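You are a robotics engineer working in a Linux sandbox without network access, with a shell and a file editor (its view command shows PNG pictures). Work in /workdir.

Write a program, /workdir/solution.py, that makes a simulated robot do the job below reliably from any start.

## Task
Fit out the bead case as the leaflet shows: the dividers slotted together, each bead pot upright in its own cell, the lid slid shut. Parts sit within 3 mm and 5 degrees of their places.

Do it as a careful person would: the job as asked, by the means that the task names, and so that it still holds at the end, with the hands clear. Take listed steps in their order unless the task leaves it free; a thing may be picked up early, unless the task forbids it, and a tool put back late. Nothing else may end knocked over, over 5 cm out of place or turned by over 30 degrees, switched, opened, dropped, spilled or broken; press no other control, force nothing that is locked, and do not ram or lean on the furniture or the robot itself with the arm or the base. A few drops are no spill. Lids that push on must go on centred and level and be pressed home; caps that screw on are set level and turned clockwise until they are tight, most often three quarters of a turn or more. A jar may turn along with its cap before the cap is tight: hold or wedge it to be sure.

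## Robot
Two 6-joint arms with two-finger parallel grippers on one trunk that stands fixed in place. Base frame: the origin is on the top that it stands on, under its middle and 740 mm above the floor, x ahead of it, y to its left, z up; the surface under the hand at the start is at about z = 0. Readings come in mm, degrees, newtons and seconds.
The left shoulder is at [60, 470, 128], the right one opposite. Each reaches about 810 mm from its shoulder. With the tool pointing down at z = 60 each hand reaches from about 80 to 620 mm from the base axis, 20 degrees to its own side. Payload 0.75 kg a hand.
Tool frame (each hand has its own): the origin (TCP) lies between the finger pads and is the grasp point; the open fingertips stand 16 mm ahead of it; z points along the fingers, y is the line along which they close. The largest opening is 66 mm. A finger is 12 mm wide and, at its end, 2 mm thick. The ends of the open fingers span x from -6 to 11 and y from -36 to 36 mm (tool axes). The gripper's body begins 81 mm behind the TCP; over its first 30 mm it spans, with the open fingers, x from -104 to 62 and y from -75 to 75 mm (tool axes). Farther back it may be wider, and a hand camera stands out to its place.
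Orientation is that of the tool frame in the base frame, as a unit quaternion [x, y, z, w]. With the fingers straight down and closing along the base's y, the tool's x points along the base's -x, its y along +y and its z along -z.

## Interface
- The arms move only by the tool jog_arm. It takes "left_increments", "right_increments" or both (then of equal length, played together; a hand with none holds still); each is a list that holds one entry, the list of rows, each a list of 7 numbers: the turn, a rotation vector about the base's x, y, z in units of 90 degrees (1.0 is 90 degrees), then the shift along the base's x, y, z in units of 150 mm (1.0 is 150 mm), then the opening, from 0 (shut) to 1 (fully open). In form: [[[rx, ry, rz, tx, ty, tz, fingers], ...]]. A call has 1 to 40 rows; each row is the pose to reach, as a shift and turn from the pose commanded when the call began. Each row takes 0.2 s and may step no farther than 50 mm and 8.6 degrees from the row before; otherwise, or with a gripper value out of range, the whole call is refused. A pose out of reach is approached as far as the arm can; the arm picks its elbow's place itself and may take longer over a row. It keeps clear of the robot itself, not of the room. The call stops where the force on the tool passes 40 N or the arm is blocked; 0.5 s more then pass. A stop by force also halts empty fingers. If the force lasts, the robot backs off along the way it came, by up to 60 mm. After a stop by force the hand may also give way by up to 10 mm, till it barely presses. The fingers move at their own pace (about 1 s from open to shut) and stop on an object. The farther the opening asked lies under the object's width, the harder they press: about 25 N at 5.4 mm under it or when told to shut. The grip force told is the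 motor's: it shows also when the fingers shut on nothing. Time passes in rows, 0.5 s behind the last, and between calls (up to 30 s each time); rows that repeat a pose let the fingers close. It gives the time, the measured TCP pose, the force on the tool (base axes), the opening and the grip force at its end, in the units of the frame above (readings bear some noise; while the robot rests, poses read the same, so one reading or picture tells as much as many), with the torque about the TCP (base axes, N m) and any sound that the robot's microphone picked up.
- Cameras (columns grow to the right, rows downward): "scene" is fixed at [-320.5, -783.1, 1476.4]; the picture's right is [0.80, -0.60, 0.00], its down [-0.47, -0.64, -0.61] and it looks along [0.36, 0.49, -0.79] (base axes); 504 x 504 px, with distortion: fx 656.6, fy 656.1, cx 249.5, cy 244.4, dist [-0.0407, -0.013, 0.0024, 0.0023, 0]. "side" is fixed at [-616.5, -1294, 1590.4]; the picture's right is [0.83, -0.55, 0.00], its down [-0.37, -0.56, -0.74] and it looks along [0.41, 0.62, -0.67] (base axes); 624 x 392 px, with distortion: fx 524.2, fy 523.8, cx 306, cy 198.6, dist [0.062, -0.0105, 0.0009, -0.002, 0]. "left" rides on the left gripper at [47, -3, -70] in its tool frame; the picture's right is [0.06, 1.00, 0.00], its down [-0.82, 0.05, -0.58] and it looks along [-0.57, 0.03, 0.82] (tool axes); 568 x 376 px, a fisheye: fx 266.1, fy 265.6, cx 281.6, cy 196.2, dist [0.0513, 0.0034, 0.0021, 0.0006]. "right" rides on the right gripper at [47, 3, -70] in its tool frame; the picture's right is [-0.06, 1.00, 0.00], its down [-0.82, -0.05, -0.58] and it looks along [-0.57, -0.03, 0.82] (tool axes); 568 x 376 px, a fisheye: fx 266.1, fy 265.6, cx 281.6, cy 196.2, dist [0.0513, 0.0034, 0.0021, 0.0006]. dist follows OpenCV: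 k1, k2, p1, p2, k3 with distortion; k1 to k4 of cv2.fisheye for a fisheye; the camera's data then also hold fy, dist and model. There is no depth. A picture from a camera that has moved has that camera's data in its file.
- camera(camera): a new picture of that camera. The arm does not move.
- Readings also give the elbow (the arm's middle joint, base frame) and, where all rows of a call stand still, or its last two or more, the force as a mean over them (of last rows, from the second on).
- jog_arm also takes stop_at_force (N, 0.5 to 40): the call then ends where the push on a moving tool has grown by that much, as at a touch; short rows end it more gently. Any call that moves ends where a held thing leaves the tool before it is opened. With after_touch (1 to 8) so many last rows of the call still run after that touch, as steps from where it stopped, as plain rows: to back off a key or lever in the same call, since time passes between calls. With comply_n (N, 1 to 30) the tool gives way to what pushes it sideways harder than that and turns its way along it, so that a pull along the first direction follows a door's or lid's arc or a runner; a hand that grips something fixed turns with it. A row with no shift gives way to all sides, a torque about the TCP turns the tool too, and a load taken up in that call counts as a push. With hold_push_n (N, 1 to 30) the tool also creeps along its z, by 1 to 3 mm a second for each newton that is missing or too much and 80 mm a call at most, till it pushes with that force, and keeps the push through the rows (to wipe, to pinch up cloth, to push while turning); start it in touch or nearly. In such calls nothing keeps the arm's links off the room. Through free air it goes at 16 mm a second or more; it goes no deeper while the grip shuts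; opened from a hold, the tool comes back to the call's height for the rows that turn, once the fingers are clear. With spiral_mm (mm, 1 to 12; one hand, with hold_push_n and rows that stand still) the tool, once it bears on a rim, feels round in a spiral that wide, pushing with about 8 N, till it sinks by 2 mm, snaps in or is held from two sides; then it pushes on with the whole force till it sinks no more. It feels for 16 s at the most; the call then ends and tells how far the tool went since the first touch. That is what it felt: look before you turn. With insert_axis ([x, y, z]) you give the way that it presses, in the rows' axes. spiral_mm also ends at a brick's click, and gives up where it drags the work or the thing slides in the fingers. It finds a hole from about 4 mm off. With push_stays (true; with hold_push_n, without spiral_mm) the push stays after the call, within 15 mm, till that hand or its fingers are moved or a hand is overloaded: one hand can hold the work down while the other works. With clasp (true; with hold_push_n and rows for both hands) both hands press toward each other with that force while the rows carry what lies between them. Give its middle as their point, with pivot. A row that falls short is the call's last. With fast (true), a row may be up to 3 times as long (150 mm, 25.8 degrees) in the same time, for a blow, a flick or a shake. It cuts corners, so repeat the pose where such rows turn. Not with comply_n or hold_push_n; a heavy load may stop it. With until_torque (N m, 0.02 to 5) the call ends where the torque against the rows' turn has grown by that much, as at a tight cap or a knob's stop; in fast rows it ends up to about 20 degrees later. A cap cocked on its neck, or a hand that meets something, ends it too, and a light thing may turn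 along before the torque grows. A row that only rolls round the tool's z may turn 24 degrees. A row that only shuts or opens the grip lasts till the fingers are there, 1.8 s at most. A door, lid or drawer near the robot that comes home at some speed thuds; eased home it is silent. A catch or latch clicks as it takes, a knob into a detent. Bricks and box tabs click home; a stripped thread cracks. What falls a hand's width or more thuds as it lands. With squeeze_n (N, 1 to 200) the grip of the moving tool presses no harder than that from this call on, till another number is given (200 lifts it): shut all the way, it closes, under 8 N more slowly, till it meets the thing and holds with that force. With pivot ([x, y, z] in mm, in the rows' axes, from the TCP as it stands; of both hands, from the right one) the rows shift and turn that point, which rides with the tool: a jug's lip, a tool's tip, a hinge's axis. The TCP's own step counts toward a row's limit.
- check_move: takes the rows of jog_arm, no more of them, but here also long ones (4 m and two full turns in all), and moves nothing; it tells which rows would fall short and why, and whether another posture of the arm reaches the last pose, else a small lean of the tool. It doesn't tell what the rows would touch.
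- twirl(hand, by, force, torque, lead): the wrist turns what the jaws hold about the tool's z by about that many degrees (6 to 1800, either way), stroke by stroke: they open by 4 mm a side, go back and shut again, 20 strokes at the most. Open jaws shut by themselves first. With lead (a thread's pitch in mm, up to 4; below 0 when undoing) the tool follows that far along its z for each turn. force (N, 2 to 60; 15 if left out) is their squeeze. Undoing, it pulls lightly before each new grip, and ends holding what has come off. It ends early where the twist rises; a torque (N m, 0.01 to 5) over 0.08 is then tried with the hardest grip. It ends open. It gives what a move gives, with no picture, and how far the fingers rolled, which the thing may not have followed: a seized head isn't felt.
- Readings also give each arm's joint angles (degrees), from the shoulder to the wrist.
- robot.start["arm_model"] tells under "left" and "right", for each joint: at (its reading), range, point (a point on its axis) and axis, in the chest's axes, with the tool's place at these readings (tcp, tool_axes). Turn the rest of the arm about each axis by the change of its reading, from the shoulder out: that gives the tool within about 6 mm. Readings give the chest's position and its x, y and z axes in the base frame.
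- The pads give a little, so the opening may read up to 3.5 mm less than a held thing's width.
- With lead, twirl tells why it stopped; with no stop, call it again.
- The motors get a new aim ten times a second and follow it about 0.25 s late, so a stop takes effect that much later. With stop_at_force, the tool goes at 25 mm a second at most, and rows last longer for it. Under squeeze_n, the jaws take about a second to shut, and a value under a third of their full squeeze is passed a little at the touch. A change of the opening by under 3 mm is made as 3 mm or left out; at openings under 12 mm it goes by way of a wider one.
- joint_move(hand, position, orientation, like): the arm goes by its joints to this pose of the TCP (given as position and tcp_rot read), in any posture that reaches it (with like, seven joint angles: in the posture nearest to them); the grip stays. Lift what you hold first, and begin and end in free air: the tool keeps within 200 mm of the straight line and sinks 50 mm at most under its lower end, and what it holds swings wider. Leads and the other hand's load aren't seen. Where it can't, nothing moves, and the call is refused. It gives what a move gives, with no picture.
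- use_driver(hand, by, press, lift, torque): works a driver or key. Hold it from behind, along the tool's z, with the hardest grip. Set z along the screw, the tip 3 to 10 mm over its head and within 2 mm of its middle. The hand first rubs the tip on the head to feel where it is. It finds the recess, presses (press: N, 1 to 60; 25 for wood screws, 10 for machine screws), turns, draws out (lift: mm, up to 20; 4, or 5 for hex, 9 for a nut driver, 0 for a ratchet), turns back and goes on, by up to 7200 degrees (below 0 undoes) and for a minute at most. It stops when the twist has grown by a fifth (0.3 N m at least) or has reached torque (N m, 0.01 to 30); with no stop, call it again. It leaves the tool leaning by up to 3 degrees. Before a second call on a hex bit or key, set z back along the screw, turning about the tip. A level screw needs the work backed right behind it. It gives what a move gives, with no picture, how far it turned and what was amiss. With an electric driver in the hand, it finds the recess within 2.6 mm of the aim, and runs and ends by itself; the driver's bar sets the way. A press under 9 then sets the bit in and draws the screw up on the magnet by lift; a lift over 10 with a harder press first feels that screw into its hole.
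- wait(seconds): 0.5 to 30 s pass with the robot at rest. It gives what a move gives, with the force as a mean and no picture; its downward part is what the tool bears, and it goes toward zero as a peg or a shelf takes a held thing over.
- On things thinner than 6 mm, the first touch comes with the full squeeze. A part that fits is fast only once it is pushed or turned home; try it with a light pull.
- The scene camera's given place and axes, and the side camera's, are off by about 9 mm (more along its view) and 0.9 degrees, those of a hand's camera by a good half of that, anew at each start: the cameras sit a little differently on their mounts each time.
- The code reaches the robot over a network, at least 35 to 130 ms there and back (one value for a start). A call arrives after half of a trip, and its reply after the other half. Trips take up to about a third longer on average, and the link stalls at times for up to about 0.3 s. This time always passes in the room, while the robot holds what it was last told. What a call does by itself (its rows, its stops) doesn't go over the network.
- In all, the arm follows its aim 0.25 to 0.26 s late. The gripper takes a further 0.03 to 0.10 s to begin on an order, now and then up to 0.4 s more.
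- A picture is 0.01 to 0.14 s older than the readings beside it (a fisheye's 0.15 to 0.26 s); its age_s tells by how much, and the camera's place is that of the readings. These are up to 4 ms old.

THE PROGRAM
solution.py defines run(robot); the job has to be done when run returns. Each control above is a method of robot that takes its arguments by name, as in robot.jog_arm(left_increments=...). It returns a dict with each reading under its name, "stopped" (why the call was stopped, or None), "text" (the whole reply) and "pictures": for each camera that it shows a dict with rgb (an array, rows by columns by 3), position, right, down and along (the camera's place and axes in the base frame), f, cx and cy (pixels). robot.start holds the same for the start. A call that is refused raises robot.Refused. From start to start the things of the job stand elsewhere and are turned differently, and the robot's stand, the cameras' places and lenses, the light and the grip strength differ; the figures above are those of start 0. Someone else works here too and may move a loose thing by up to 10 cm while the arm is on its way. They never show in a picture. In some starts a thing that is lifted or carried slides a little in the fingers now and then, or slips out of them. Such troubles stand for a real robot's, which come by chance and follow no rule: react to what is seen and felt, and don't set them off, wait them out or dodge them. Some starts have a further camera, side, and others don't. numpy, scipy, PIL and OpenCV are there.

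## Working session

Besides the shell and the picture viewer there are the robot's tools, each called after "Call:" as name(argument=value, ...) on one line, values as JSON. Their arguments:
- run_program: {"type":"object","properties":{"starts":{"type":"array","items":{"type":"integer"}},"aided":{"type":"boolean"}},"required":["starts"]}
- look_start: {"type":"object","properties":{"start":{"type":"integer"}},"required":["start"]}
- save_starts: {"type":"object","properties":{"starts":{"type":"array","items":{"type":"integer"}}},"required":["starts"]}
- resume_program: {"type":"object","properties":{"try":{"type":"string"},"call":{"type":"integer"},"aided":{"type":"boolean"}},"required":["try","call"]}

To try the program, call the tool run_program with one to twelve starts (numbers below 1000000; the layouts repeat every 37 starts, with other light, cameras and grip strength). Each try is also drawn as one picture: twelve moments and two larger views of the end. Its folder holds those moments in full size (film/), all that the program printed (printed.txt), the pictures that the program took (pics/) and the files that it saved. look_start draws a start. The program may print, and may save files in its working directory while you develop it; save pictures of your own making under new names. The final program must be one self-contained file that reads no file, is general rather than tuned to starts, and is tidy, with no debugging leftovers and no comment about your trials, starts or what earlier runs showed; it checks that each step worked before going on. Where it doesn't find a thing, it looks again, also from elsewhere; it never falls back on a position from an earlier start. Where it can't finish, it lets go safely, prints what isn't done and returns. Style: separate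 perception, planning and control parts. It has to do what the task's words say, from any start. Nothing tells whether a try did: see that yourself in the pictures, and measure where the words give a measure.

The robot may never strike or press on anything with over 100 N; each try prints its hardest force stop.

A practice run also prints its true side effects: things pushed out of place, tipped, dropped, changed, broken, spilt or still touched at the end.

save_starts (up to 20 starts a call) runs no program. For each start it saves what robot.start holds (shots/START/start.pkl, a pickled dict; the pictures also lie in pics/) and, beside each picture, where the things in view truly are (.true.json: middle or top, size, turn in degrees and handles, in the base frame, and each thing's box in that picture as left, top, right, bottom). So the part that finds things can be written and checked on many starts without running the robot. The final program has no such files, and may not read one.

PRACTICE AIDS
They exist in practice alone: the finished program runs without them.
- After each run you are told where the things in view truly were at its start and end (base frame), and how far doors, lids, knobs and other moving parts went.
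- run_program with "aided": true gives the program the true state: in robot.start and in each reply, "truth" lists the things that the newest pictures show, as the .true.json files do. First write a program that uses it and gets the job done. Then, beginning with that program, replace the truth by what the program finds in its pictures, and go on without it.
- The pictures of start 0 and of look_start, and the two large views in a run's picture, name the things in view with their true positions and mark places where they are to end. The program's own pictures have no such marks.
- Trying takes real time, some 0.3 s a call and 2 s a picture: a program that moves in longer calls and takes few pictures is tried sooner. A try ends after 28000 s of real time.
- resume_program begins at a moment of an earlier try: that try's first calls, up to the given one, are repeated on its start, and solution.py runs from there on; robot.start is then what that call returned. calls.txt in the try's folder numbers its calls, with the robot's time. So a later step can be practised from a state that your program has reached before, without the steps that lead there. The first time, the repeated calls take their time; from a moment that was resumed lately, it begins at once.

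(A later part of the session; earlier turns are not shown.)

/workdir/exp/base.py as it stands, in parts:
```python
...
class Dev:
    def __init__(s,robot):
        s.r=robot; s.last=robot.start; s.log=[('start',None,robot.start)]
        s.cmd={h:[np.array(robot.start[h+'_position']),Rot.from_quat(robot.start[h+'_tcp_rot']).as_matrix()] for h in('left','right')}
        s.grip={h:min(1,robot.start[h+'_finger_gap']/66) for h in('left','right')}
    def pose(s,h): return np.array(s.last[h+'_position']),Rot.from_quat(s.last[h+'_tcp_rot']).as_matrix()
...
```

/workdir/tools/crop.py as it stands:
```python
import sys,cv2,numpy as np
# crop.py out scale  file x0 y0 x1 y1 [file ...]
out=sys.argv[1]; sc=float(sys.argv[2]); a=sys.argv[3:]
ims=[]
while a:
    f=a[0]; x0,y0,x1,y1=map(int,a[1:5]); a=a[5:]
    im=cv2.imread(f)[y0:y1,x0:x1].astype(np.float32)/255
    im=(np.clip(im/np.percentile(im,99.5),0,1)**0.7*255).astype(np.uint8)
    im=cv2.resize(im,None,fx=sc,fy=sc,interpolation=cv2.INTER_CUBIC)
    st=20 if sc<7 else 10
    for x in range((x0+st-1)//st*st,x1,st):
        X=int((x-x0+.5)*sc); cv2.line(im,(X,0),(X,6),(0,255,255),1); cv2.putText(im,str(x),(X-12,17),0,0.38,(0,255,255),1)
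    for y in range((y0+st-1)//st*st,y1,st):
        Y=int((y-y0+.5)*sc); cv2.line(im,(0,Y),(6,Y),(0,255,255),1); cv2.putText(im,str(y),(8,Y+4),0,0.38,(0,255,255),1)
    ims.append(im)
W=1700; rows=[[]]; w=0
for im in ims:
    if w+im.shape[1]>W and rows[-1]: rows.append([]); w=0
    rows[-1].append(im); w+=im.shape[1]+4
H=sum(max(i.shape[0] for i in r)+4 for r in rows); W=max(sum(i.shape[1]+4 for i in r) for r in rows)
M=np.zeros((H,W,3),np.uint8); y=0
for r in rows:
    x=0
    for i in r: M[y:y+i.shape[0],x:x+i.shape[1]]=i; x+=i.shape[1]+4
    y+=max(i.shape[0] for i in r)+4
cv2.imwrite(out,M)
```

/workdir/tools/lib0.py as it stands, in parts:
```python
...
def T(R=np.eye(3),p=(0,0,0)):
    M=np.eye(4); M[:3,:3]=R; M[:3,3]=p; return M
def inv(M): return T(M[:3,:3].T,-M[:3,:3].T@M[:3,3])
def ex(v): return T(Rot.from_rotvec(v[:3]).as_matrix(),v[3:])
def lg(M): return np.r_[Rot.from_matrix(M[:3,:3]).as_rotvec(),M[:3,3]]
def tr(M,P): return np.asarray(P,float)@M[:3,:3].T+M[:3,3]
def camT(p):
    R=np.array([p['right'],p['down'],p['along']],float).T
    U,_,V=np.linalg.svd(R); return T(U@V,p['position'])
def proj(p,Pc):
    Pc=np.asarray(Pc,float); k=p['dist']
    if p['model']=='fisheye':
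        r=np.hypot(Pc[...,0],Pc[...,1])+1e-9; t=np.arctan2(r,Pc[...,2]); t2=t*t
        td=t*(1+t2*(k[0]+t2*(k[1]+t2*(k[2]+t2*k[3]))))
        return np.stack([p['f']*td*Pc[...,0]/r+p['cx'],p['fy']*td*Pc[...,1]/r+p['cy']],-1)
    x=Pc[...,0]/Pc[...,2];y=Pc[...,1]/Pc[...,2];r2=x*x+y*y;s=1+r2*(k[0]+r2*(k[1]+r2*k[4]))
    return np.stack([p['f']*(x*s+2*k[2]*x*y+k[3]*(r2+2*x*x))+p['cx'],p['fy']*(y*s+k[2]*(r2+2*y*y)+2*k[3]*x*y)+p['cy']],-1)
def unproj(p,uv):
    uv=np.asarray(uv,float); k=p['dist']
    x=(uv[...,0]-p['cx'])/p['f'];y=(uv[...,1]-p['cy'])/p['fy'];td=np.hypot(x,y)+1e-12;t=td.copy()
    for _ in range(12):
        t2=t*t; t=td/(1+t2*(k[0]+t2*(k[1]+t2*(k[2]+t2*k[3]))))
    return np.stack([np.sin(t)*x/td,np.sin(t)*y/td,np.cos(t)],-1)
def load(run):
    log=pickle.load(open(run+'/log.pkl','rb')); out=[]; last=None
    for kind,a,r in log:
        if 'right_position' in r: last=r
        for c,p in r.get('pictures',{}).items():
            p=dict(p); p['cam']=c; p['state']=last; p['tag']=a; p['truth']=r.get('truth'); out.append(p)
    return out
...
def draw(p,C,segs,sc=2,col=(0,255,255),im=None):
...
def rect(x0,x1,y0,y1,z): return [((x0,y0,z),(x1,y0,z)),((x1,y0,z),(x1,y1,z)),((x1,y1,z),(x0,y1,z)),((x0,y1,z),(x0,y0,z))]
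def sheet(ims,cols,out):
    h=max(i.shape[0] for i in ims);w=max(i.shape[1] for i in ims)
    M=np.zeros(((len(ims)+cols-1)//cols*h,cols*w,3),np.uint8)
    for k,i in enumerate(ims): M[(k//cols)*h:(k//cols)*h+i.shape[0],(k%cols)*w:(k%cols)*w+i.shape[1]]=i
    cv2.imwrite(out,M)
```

View /workdir/view/a.png

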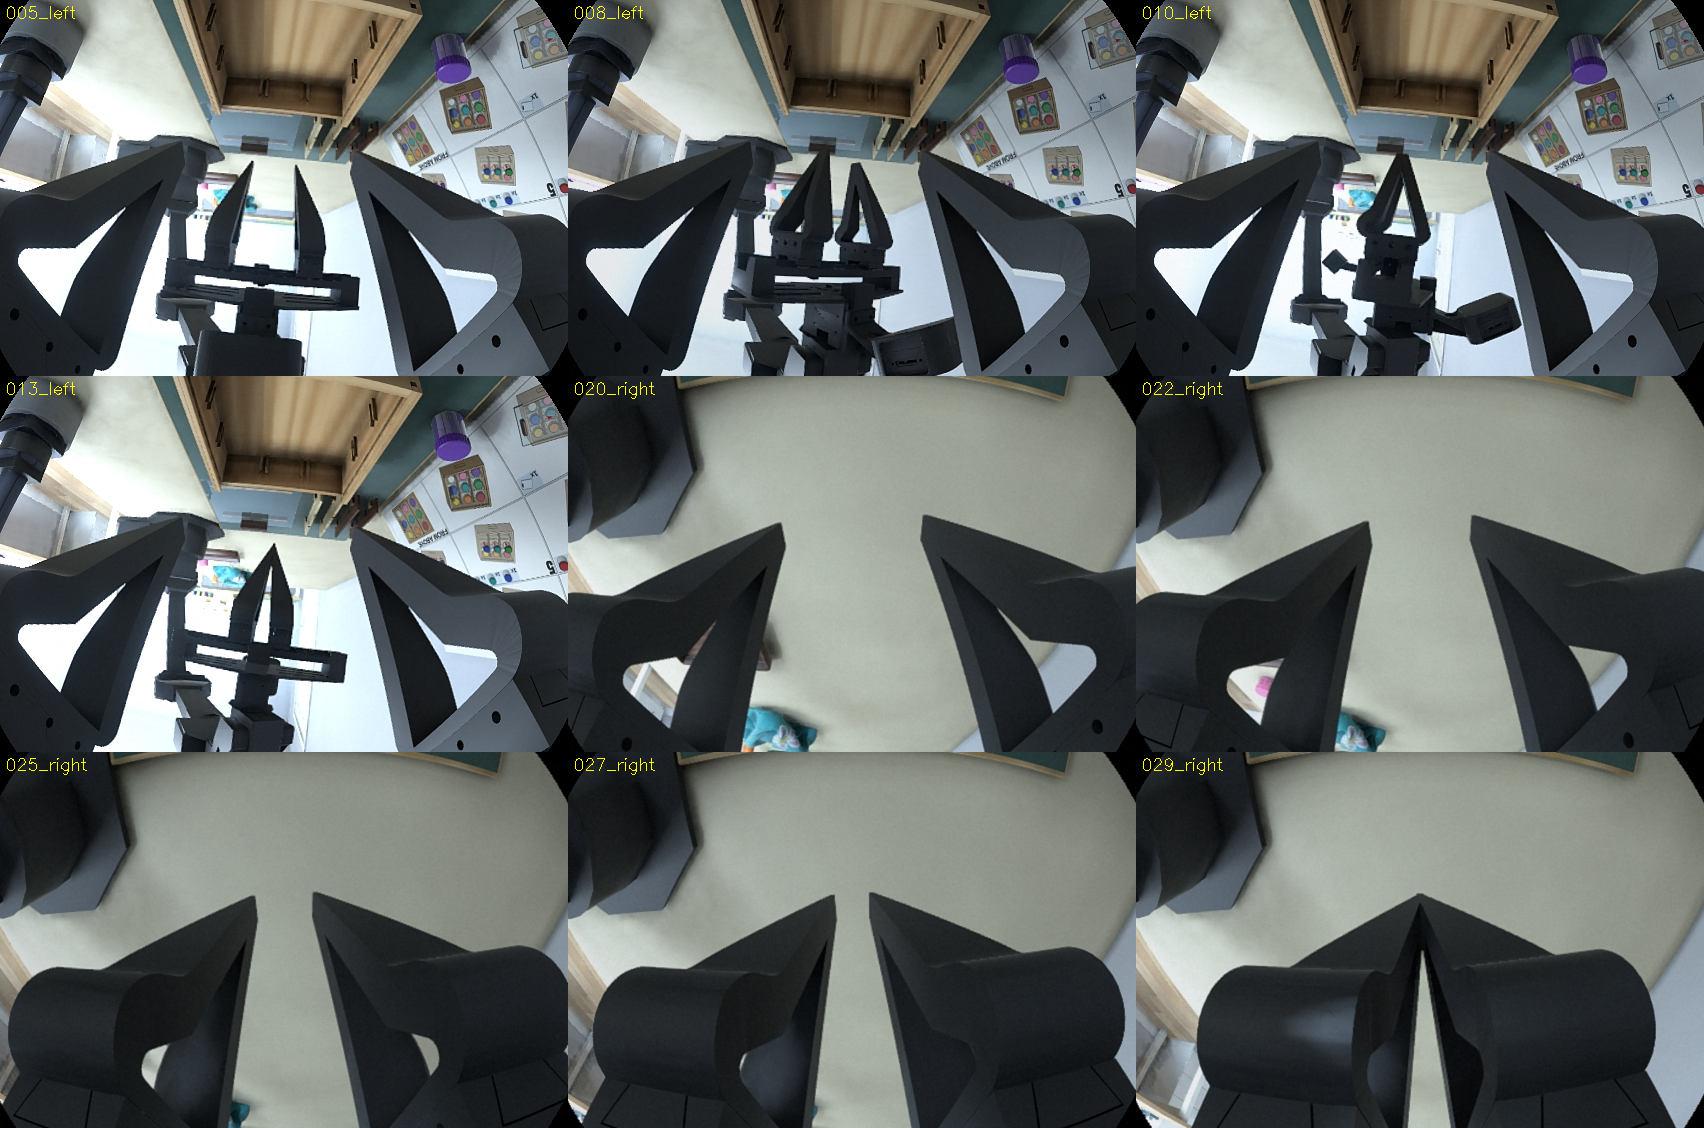

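View /workdir/view/b.png

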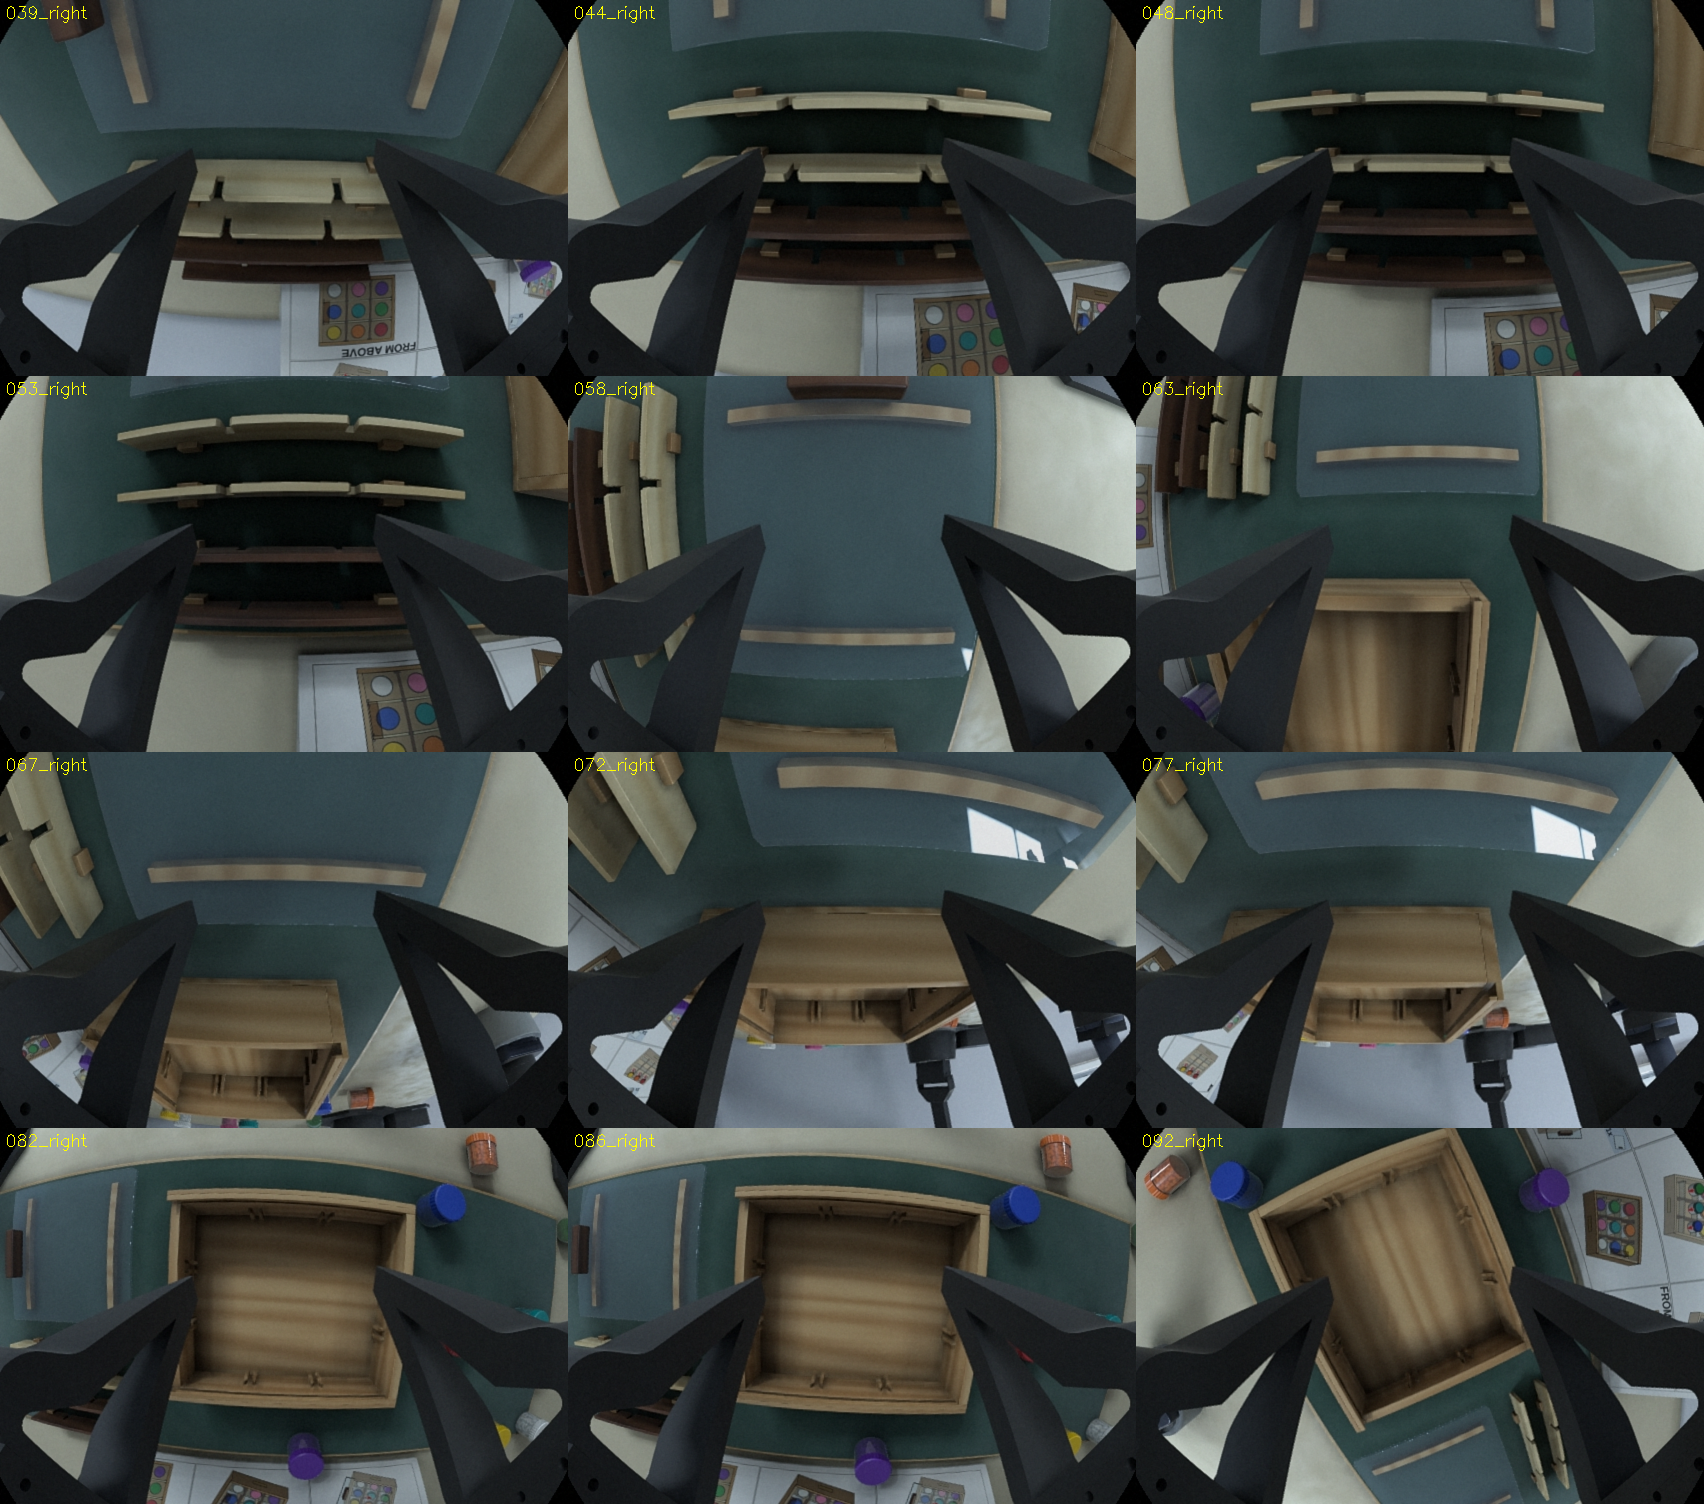

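```bash
cd /workdir; cat > tools/lib1.py <<'E'
from lib0 import *
from scipy import ndimage as ndi
def hidden(P,o,boxes,eps=0.3):
    d=P-o; L=np.linalg.norm(d,axis=1); d=d/L[:,None]; d[np.abs(d)<1e-9]=1e-9
    B=np.array(boxes,float); lo=B[:,0::2]+eps; hi=B[:,1::2]-eps
    t0=(lo[None]-o)/d[:,None]; t1=(hi[None]-o)/d[:,None]
    a=np.minimum(t0,t1).max(2); b=np.maximum(t0,t1).min(2)
    return ((a<b)&(b>0)&(a<L[:,None]-0.2)).any(1)
def prep(p):
    if 'lin' in p: return
    im=p['rgb'].astype(np.float32)
    p['lin']=cv2.GaussianBlur(im,(0,0),0.6)
    b=cv2.GaussianBlur(im,(0,0),1.2)
    p['wood']=(b[...,0]-b[...,2])/(b.sum(2)+40)
    h,w=im.shape[:2]
    m=np.zeros((h,w),np.uint8)
    g=p['state'][p['cam']+'_finger_gap']
    if p['cam']=='right': a=285-1.35*g; b_=285+1.35*g
    else: a=268-1.3*g;b_=268+1.3*g
    cv2.fillPoly(m,[np.array([(a+3,138),(a+8,172),(a-40,376),(0,376),(0,205),(a-100,185)],np.int32),np.array([(b_-3,132),(b_-8,165),(b_+60,376),(568,376),(568,180),(b_+100,168)],np.int32)],1)
    yy,xx=np.mgrid[:h,:w]; m[np.hypot(xx-p['cx'],yy-p['cy'])>300]=1
    m[:3]=1;m[-3:]=1;m[:,:3]=1;m[:,-3:]=1
    p['free']=ndi.distance_transform_edt(m==0).astype(np.float32)
def samp(im,uv): 
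    s=uv.shape[:-1]; u=uv.reshape(s[0],-1,2).astype(np.float32)
    o=cv2.remap(im,u[...,0],u[...,1],cv2.INTER_LINEAR,borderMode=cv2.BORDER_REPLICATE)
    return o.reshape(s+im.shape[2:])
def points(segs,step):
    I=[];S=[]
    for i,s in enumerate(segs):
        n=max(1,int(np.linalg.norm(np.subtract(s[1],s[0]))/step)); I+=[i]*n; S+=list((np.arange(n)+.5)/n)
    return np.array(I),np.array(S)
def at(segs,I,S):
    A=np.array([s[0] for s in segs],float)[I];B=np.array([s[1] for s in segs],float)[I]
    D=B-A; return A+S[:,None]*D, D/np.linalg.norm(D,axis=1)[:,None]
def view(p,C,P,D,boxes,margin=2):
    Pc=tr(inv(C),P); uv=proj(p,Pc); t=proj(p,tr(inv(C),P+D*.5))-uv; ln=np.linalg.norm(t,axis=1)+1e-9; t/=ln[:,None]
    ok=(Pc[:,2]>10)&(uv[:,0]>0)&(uv[:,0]<567)&(uv[:,1]>0)&(uv[:,1]<375)&(ln>0.08)
    ok&=samp(p['free'],uv[:,None])[:,0]>margin
    if len(boxes): ok&=~hidden(P,C[:3,3],boxes)
    return uv,t,np.stack([-t[:,1],t[:,0]],1),ok
def search(p,uv,t,n,r,key='lin',sign=None):
    s=np.arange(-r-1,r+1.01,0.5); w=np.array([-1.5,0,1.5])
    g=uv[:,None,None]+s[None,:,None,None]*n[:,None,None]+w[None,None,:,None]*t[:,None,None]
    v=samp(p[key],g).mean(2)
    d=v[:,2:]-v[:,:-2]; s=s[1:-1]
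    if key=='lin': m=np.linalg.norm(d,axis=2); lev=v[:,1:-1].mean((1,2)); rel=m/(lev[:,None]+20)
    else: m=np.maximum(d*sign[:,None],0); rel=m
    pk=(m[:,1:-1]>=m[:,:-2])&(m[:,1:-1]>m[:,2:])
    sc=m[:,1:-1]*pk*np.exp(-.5*(s[1:-1]/r)**2)
    k=sc.argmax(1)+1; i=np.arange(len(k))
    a,b,c=m[i,k-1],m[i,k],m[i,k+1]
    off=s[k]+.5*np.clip((a-c)/(2*(a-2*b+c)-1e-9),-.5,.5)
    return off,rel[i,k]*(sc.max(1)>0)
def case_model(d):
    X,Y,x,y,zt,zr,zg,zf=[d[k] for k in 'X Y x y zt zr zg zf'.split()]
    sil=[((X,-Y,zt),(X,Y,zt)),((X,Y,zt),(-X,Y,zt)),((-X,Y,zt),(-X,-Y,zt)),((-x,-Y,zr),(x,-Y,zr))]
    segs=list(sil)
    segs+=[((x,-Y+10,zt),(x,y,zt)),((x,y,zt),(-x,y,zt)),((-x,y,zt),(-x,-Y+10,zt)),((-x,-y,zr),(x,-y,zr))]
    for s in(-1,1): segs+=[((s*x,-y+4,zg),(s*x,y,zg)),((s*x,-y,zr),(s*x,y,zr))]
    segs+=rect(-X,X,-Y,Y,12)
    segs+=[((a*X,b*Y,12),(a*X,b*Y,zt)) for a in(-1,1) for b in(-1,1)]
    segs+=rect(-x,x,-y,y,zf)
    boxes=[(-X,X,-Y,Y,12,zf),(-X,X,y,Y,12,zt),(-X,X,-Y,-y,12,zr)]
    for s in(-1,1):
        boxes+=[(*sorted((s*x,s*X)),-Y,Y,12,zr),(*sorted((s*(x+4),s*X)),-Y,Y,12,zt),(*sorted((s*x,s*X)),-Y+3,Y,zg,zt)]
    return segs,boxes
def solve(p,C,P,n,tgt,w,C0=None,scale=1):
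    def f(v):
        r=((proj(p,tr(inv(C@ex(v*[.01,.01,.01,1,1,1])),P))-tgt)*n).sum(1)*w
        if C0 is not None: r=np.r_[r,lg(inv(C0)@C@ex(v*[.01,.01,.01,1,1,1]))*[20,20,20,.15,.15,.15]*scale*.5]
        return r
    s=least_squares(f,np.zeros(6),loss='cauchy',f_scale=scale,max_nfev=8)
    return C@ex(s.x*[.01,.01,.01,1,1,1])
def coarse(p,C,d):
    segs,boxes=case_model(d); segs=segs[:4]+segs[12:20]
    I,S=points(segs,5); P,D=at(segs,I,S); C0=C
    for r in (30,20,12,8,5,3):
        uv,t,n,ok=view(p,C,P,D,boxes)
        # keep silhouette samples only
        o=C[:3,3]; sg=[]
        for s in(-1,1):
            ray=unproj(p,uv+s*2*n)@C[:3,:3].T; sg.append(hidden(o+ray*2000,o,boxes,0))
        ok&=sg[0]!=sg[1]; sign=np.where(sg[1],1.,-1)
        off,st=search(p,uv[ok],t[ok],n[ok],r,'wood',sign[ok])
        tg=uv[ok]+off[:,None]*n[ok]
        w=np.clip(st/0.03,0,1)*(samp(p['free'],tg[:,None])[:,0]>2)
        C=solve(p,C,P[ok],n[ok],tg,w,C0,scale=r/4)
    return C
def matches(p,C,segs,boxes,r,step=3,thr=.04):
    I,S=points(segs,step); P,D=at(segs,I,S)
    uv,t,n,ok=view(p,C,P,D,boxes,r+1)
    if ok.sum()==0: return I[ok],S[ok],n[ok],uv[ok],S[ok]
    off,st=search(p,uv[ok],t[ok],n[ok],r)
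    g=st>thr
    return I[ok][g],S[ok][g],n[ok][g],(uv[ok]+off[:,None]*n[ok])[g],np.clip(st[g]/.2,0,1)
def fine(p,C,segs,boxes,rs=(2.5,1.5),C0=None):
    for r in rs:
        I,S,n,tg,w=matches(p,C,segs,boxes,r)
        C=solve(p,C,at(segs,I,S)[0],n,tg,w,C0,scale=r/4)
    return C
def drawvis(p,C,segs,boxes,sc=2,step=1.5,col=(0,255,255),im=None):
    im=draw(p,C,[],sc,im=im)
    I,S=points(segs,step);P,D=at(segs,I,S);uv,t,n,ok=view(p,C,P,D,boxes)
    for u in ((uv[ok]+.5)*sc-.5).round().astype(int): im[u[1],u[0]]=col
    return im
def bundle(ps,Cs,model,d,keys,rs=(2,1.5,1.2),freeC=True,step=3):
    from scipy.sparse import lil_matrix
    for r in rs:
        segs,boxes=model(d); M=[matches(p,C,segs,boxes,r,step) for p,C in zip(ps,Cs)]
        nk=len(keys); sc=np.array([.01,.01,.01,1,1,1])
        def f(v):
            dd=dict(d); dd.update({k:d[k]+x for k,x in zip(keys,v)}); sg=model(dd)[0]; o=[]
            for j,(p,C,(I,S,n,tg,w)) in enumerate(zip(ps,Cs,M)):
                u=v[nk+6*j:nk+6*j+6] if freeC else np.zeros(6)
                o.append(((proj(p,tr(inv(C@ex(u*sc)),at(sg,I,S)[0]))-tg)*n).sum(1)*w if len(I) else np.zeros(0)); o.append(u*.02)
            return np.concatenate(o+[v[:nk]*.05])
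        N=sum(len(m[0])+6 for m in M)+nk; nv=nk+6*len(ps)*freeC; J=lil_matrix((N,nv),dtype=int); J[:,:nk]=1; a=0
        if freeC:
            for j,m in enumerate(M): J[a:a+len(m[0])+6,nk+6*j:nk+6*j+6]=1; a+=len(m[0])+6
        s=least_squares(f,np.zeros(nv),jac_sparsity=J,loss='cauchy',f_scale=.3,max_nfev=12)
        d=dict(d); d.update({k:d[k]+x for k,x in zip(keys,s.x)})
        if freeC: Cs=[C@ex(s.x[nk+6*j:nk+6*j+6]*sc) for j,C in enumerate(Cs)]
        print('med res %.3f n %d'%(np.median(np.abs(s.fun)),N),{k:round(float(d[k]),2) for k in keys})
    return Cs,d
E
cat > /tmp/a.py <<'E'
import sys; sys.path.insert(0,'tools')
from lib1 import *
a=[p for p in load('runs/004_start8') if p['cam']=='right']; b=[p for p in load('runs/005_start8') if p['cam']=='right']
ps=a[:9]+b[-3:]
W=T(p=(305,-10,0))
d=dict(X=84,Y=96,x=76,y=88,zt=70,zr=61,zg=65,zf=18)
Cs=[]
for p in ps: prep(p); Cs.append(coarse(p,inv(W)@camT(p),d))
Cs,d=bundle(ps,Cs,case_model,d,['Y','x','y','zr','zg','zf'],rs=(3,2.5,2,1.5,1.2))
pickle.dump((Cs,d),open('/tmp/c.pkl','wb'))
sheet([drawvis(p,C,*case_model(d),1,3) for p,C in zip(ps,Cs)],3,'view/a.png')
np.set_printoptions(precision=2,suppress=True)
for p,C in zip(ps,Cs):
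    E=W@C; G=camT(p); print(Rot.from_matrix(E[:3,:3]@G[:3,:3].T).as_rotvec(degrees=True),E[:3,3]-G[:3,3],p['state']['right_joint angles'])
E
time python3 /tmp/a.py
```

```text
med res 0.302 n 6363 {'Y': 95.33, 'x': 75.64, 'y': 87.51, 'zr': 60.44, 'zg': 64.97, 'zf': 17.83}
med res 0.244 n 6360 {'Y': 95.33, 'x': 75.7, 'y': 87.48, 'zr': 60.37, 'zg': 65.0, 'zf': 17.78}
med res 0.218 n 6249 {'Y': 95.36, 'x': 75.74, 'y': 87.51, 'zr': 60.3, 'zg': 64.97, 'zf': 17.74}
med res 0.189 n 5963 {'Y': 95.39, 'x': 75.81, 'y': 87.54, 'zr': 60.26, 'zg': 64.92, 'zf': 17.7}
med res 0.168 n 5608 {'Y': 95.42, 'x': 75.87, 'y': 87.56, 'zr': 60.24, 'zg': 64.91, 'zf': 17.65}
[-1.07 -1.42  2.02] [ 5.87  3.77 -6.06] [61.0, 21.3, 0.0, 54.4, 0.1, 105.6, 60.6]
[-0.93 -2.13  2.11] [ 2.55  2.85 -4.94] [62.1, 35.5, 0.0, 42.4, 0.1, 102.1, 62.0]
[-0.7  -2.56  3.02] [ 0.5   1.12 -4.33] [62.1, 35.0, 0.0, 58.6, 0.1, 87.3, 62.1]
[-1.44 -2.32  3.07] [ 1.25  9.01 -1.54] [62.1, 35.0, 0.0, 60.3, 1.4, 85.7, -28.0]
[-0.7  -2.81  3.04] [-5.51  1.12 -2.7 ] [62.7, 34.9, 0.0, 61.0, -1.3, 85.4, 152.6]
[-0.89 -2.5   3.2 ] [ 0.65  1.29 -4.54] [59.7, 37.4, 0.0, 58.5, 0.1, 84.0, 59.7]
[-1.25 -2.06  3.54] [ 2.84  7.69 -1.86] [59.8, 26.1, 0.0, 78.9, 1.4, 77.3, -30.0]
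[-0.98 -2.63  2.84] [-5.37  2.64 -2.55] [65.6, 43.7, 0.0, 47.1, -1.4, 90.6, 155.4]
[-1.67 -2.33  4.17] [ 3.37  6.45 -1.63] [45.6, 6.4, 0.0, 111.3, 25.1, 48.7, -58.9]
[-0.37 -1.36  1.16] [ 1.59  4.43 -9.09] [53.5, 54.1, 0.0, 14.7, 27.0, 124.7, 61.2]
[-0.35 -1.28  1.19] [ 1.88  4.15 -9.13] [53.5, 54.0, 0.0, 16.4, 26.7, 124.0, 59.8]
[-1.93 -3.3   2.89] [-6.08  7.09 -3.16] [62.0, 13.9, 0.0, 84.8, -1.6, 56.7, 175.1]
real	0m15.743s
user	0m12.044s
sys	0m0.687s
```

View /workdir/view/a.png

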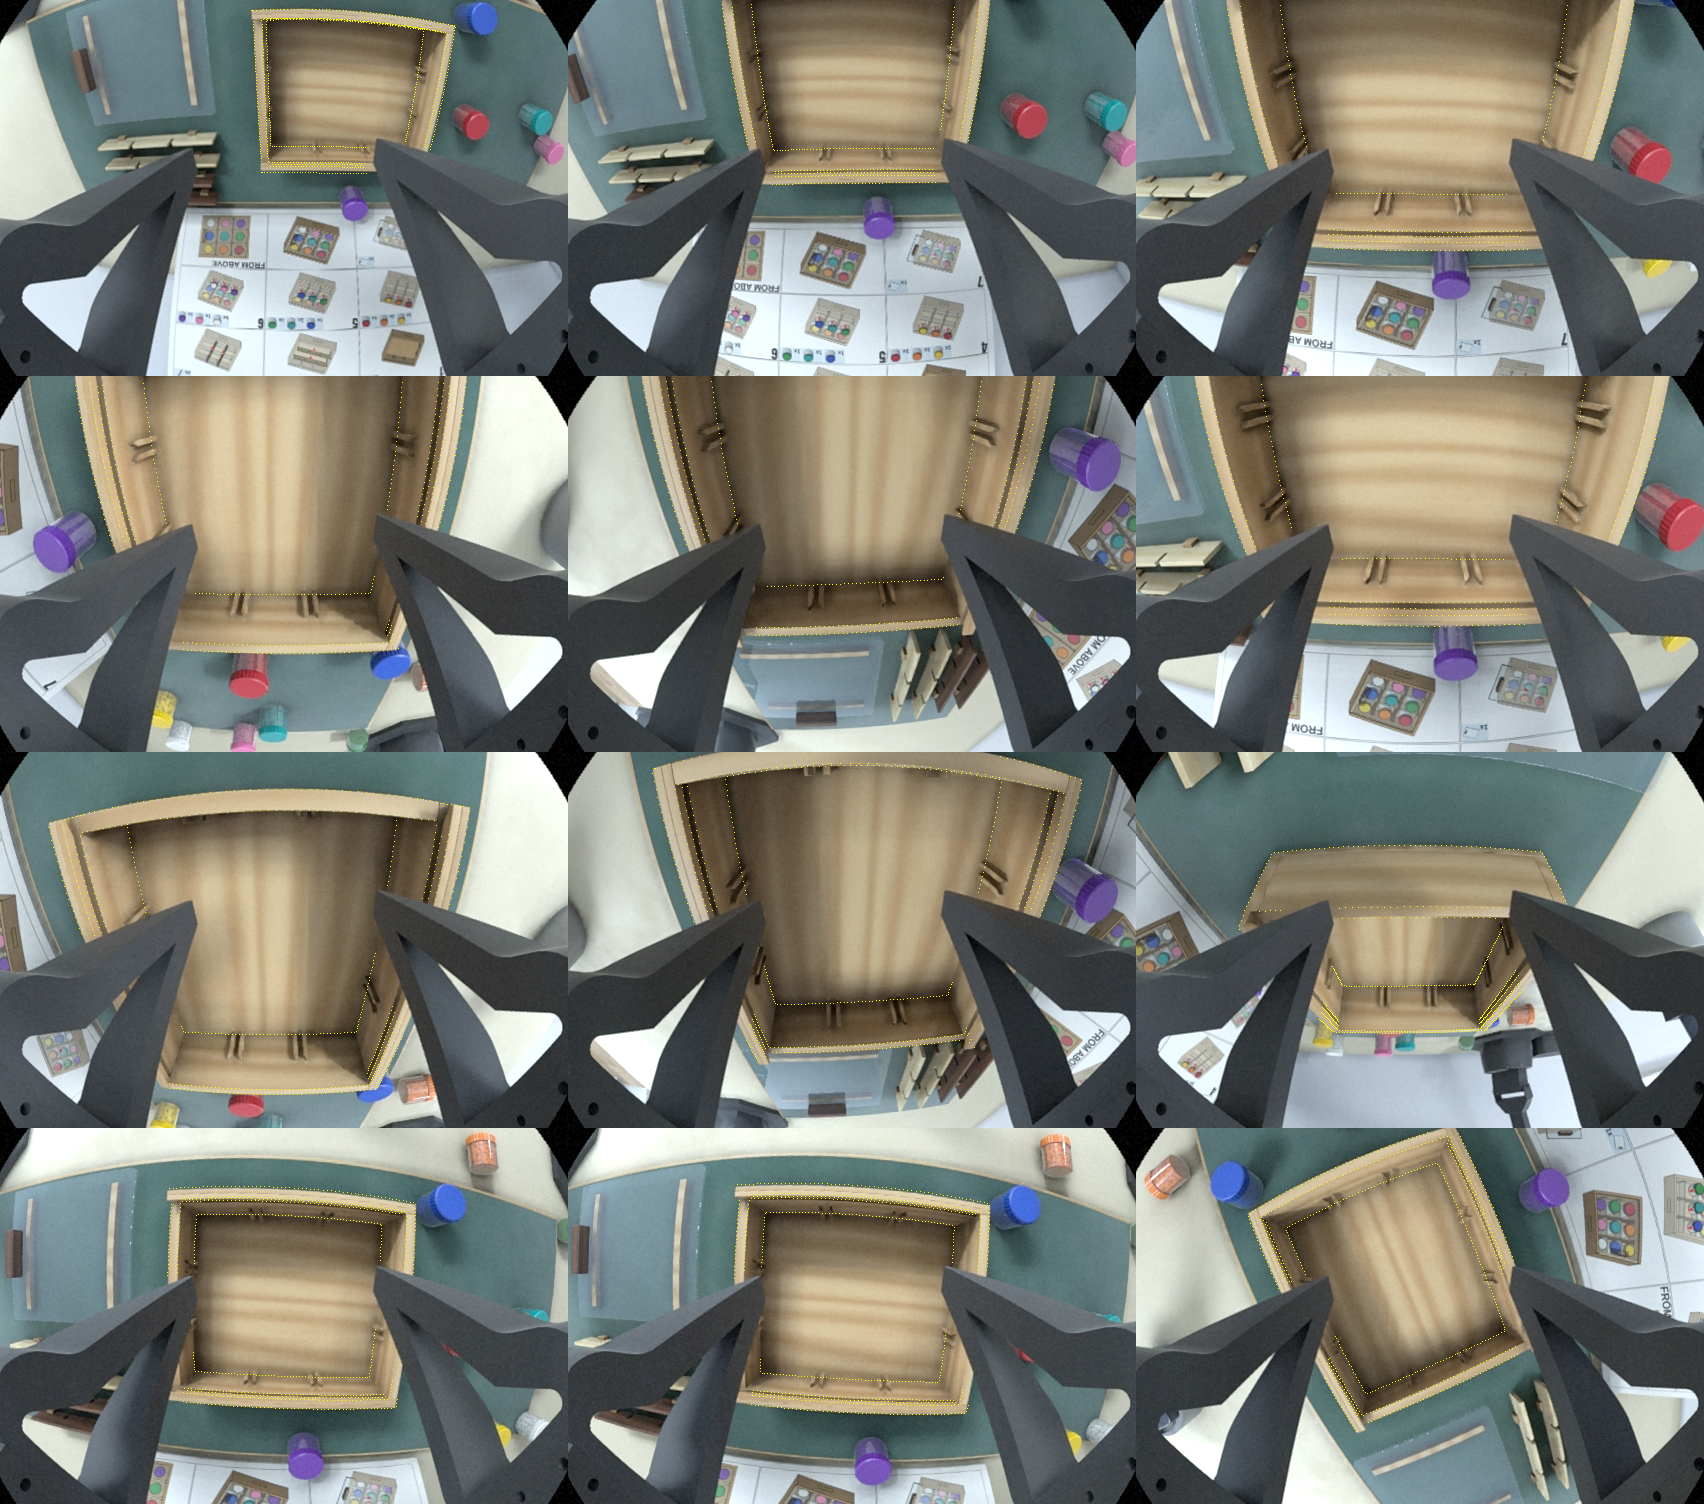

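```bash
cd /workdir; cat >> tools/lib1.py <<'E'
def withK(p,d):
    q=dict(p); q['f']=p['f']+d.get('df',0); q['fy']=p['fy']+d.get('df',0)+d.get('dfy',0); q['cx']=p['cx']+d.get('dcx',0); q['cy']=p['cy']+d.get('dcy',0)
    q['dist']=np.array(p['dist'])+[d.get('dk1',0)*.01,d.get('dk2',0)*.01,0,0]; return q
def bundle(ps,Cs,model,d,keys,rs=(2,1.5,1.2),freeC=True,step=3,quiet=False,iters=6):
    d=dict(d); Cs=list(Cs); sc=np.array([.01,.01,.01,1,1,1]); nk=len(keys)
    for k in keys: d.setdefault(k,0.)
    for r in rs:
        segs,boxes=model(d); M=[matches(withK(p,d),C,segs,boxes,r,step) for p,C in zip(ps,Cs)]
        def res(dd,sg,j,C):
            I,S,n,tg,w=M[j]
            if not len(I): return np.zeros(0)
            return ((proj(withK(ps[j],dd),tr(inv(C),at(sg,I,S)[0]))-tg)*n).sum(1)
        for it in range(iters):
            nv=nk+6*len(ps); H=np.eye(nv)*1e-3; g=np.zeros(nv); sg=model(d)[0]; allr=[]
            alt=[]
            for k in keys: dd=dict(d); dd[k]+=.01; alt.append((dd,model(dd)[0]))
            for j,C in enumerate(Cs):
                r0=res(d,sg,j,C); allr.append(r0)
                if not len(r0): continue
                J=[(res(dd,s2,j,C)-r0)/.01 for dd,s2 in alt]+[(res(d,sg,j,C@ex(np.eye(6)[i]*sc*.01))-r0)/.01*freeC for i in range(6)]
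                J=np.array(J).T; w=M[j][4]**2/(1+(r0/.3)**2); ix=np.r_[:nk,nk+6*j:nk+6*j+6]
                H[np.ix_(ix,ix)]+=J.T@(J*w[:,None]); g[ix]+=J.T@(w*r0)
            x=-np.linalg.solve(H,g)
            for k,v in zip(keys,x): d[k]+=v
            Cs=[C@ex(x[nk+6*j:nk+6*j+6]*sc) for j,C in enumerate(Cs)]
    sd=np.sqrt(np.diag(np.linalg.inv(H)))*.3
    if not quiet: print('med res %.3f n %d'%(np.median(np.abs(np.concatenate(allr))),sum(map(len,allr))),' '.join('%s=%.2f(%.2f)'%(k,d[k],s) for k,s in zip(keys,sd)))
    return Cs,d
E
cat > /tmp/a.py <<'E'
import sys; sys.path.insert(0,'tools')
from lib1 import *
a=[p for p in load('runs/004_start8') if p['cam']=='right']; b=[p for p in load('runs/005_start8') if p['cam']=='right']
ps=a[:9]+b[-3:]
for p in ps: prep(p)
Cs,d=pickle.load(open('/tmp/c.pkl','rb'))
G=['Y','x','y','zr','zg','zf']
Cs,d=bundle(ps,Cs,case_model,d,G,rs=(3,2,1.5,1.5))
Cs,d=bundle(ps,Cs,case_model,d,G+['df','dcx','dcy'],rs=(3,2,1.5,1.5))
Cs,d=bundle(ps,Cs,case_model,d,G+['df','dcx','dcy','dk1','dfy'],rs=(3,2,1.5,1.5))
pickle.dump((Cs,d),open('/tmp/c2.pkl','wb'))
W=T(p=(305,-10,0))
np.set_printoptions(precision=2,suppress=True)
for p,C in zip(ps,Cs):
    E=W@C; G=camT(p); print(Rot.from_matrix(E[:3,:3]@G[:3,:3].T).as_rotvec(degrees=True),E[:3,3]-G[:3,3],p['state']['right_joint angles'])
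E
time python3 /tmp/a.py
```

```text
med res 0.141 n 6084 Y=95.88(0.02) x=76.12(0.01) y=87.97(0.02) zr=60.06(0.02) zg=64.78(0.02) zf=17.37(0.04)
med res 0.138 n 6070 Y=95.92(0.02) x=76.11(0.01) y=88.00(0.02) zr=60.08(0.02) zg=64.79(0.02) zf=17.35(0.04) df=0.92(0.17) dcx=-1.40(0.24) dcy=-1.44(0.34)
med res 0.137 n 6081 Y=95.92(0.02) x=76.10(0.01) y=88.01(0.02) zr=60.08(0.02) zg=64.80(0.02) zf=17.31(0.04) df=1.63(0.18) dcx=-1.44(0.25) dcy=-1.34(0.34) dk1=-0.16(0.06) dfy=-0.09(0.05)
[-1.05 -2.37  1.94] [-0.68  2.09 -2.89] [61.0, 21.3, 0.0, 54.4, 0.1, 105.6, 60.6]
[-0.85 -2.23  2.1 ] [-0.6   1.38 -3.17] [62.1, 35.5, 0.0, 42.4, 0.1, 102.1, 62.0]
[-0.86 -2.39  2.9 ] [-0.81  0.83 -3.28] [62.1, 35.0, 0.0, 58.6, 0.1, 87.3, 62.1]
[-1.33 -2.29  2.99] [ 2.13  6.93 -0.79] [62.1, 35.0, 0.0, 60.3, 1.4, 85.7, -28.0]
[-0.98 -2.73  3.  ] [-6.13  3.91 -2.3 ] [62.7, 34.9, 0.0, 61.0, -1.3, 85.4, 152.6]
[-1.17 -2.37  3.03] [-0.65  1.45 -3.7 ] [59.7, 37.4, 0.0, 58.5, 0.1, 84.0, 59.7]
[-1.37 -2.17  3.41] [ 3.22  6.57 -1.16] [59.8, 26.1, 0.0, 78.9, 1.4, 77.3, -30.0]
[-0.94 -2.78  2.73] [-6.58  4.24 -2.26] [65.6, 43.7, 0.0, 47.1, -1.4, 90.6, 155.4]
[-1.92 -2.46  4.  ] [ 3.7   4.93 -1.05] [45.6, 6.4, 0.0, 111.3, 25.1, 48.7, -58.9]
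[-0.47 -1.81  1.18] [-2.37  3.46 -6.24] [53.5, 54.1, 0.0, 14.7, 27.0, 124.7, 61.2]
[-0.52 -1.86  1.23] [-2.49  3.5  -6.47] [53.5, 54.0, 0.0, 16.4, 26.7, 124.0, 59.8]
[-1.46 -3.43  2.9 ] [-7.33  7.   -1.29] [62.0, 13.9, 0.0, 84.8, -1.6, 56.7, 175.1]
real	0m13.610s
user	0m11.001s
sys	0m0.468s
```

```bash
cd /workdir; P=runs/005_start8/pics; Q=runs/004_start8/pics; python3 tools/crop.py view/a.png 5 $P/039_right.png 190 150 380 290 $P/072_right.png 0 0 140 140 $P/067_right.png 0 40 120 200 $P/044_right.png 160 80 260 290 $P/077_right.png 90 60 180 110  $Q/030_right.png 210 165 360 245 $Q/024_right.png 120 40 210 200 $Q/035_right.png 220 0 310 100
```

```text
(no output)
```

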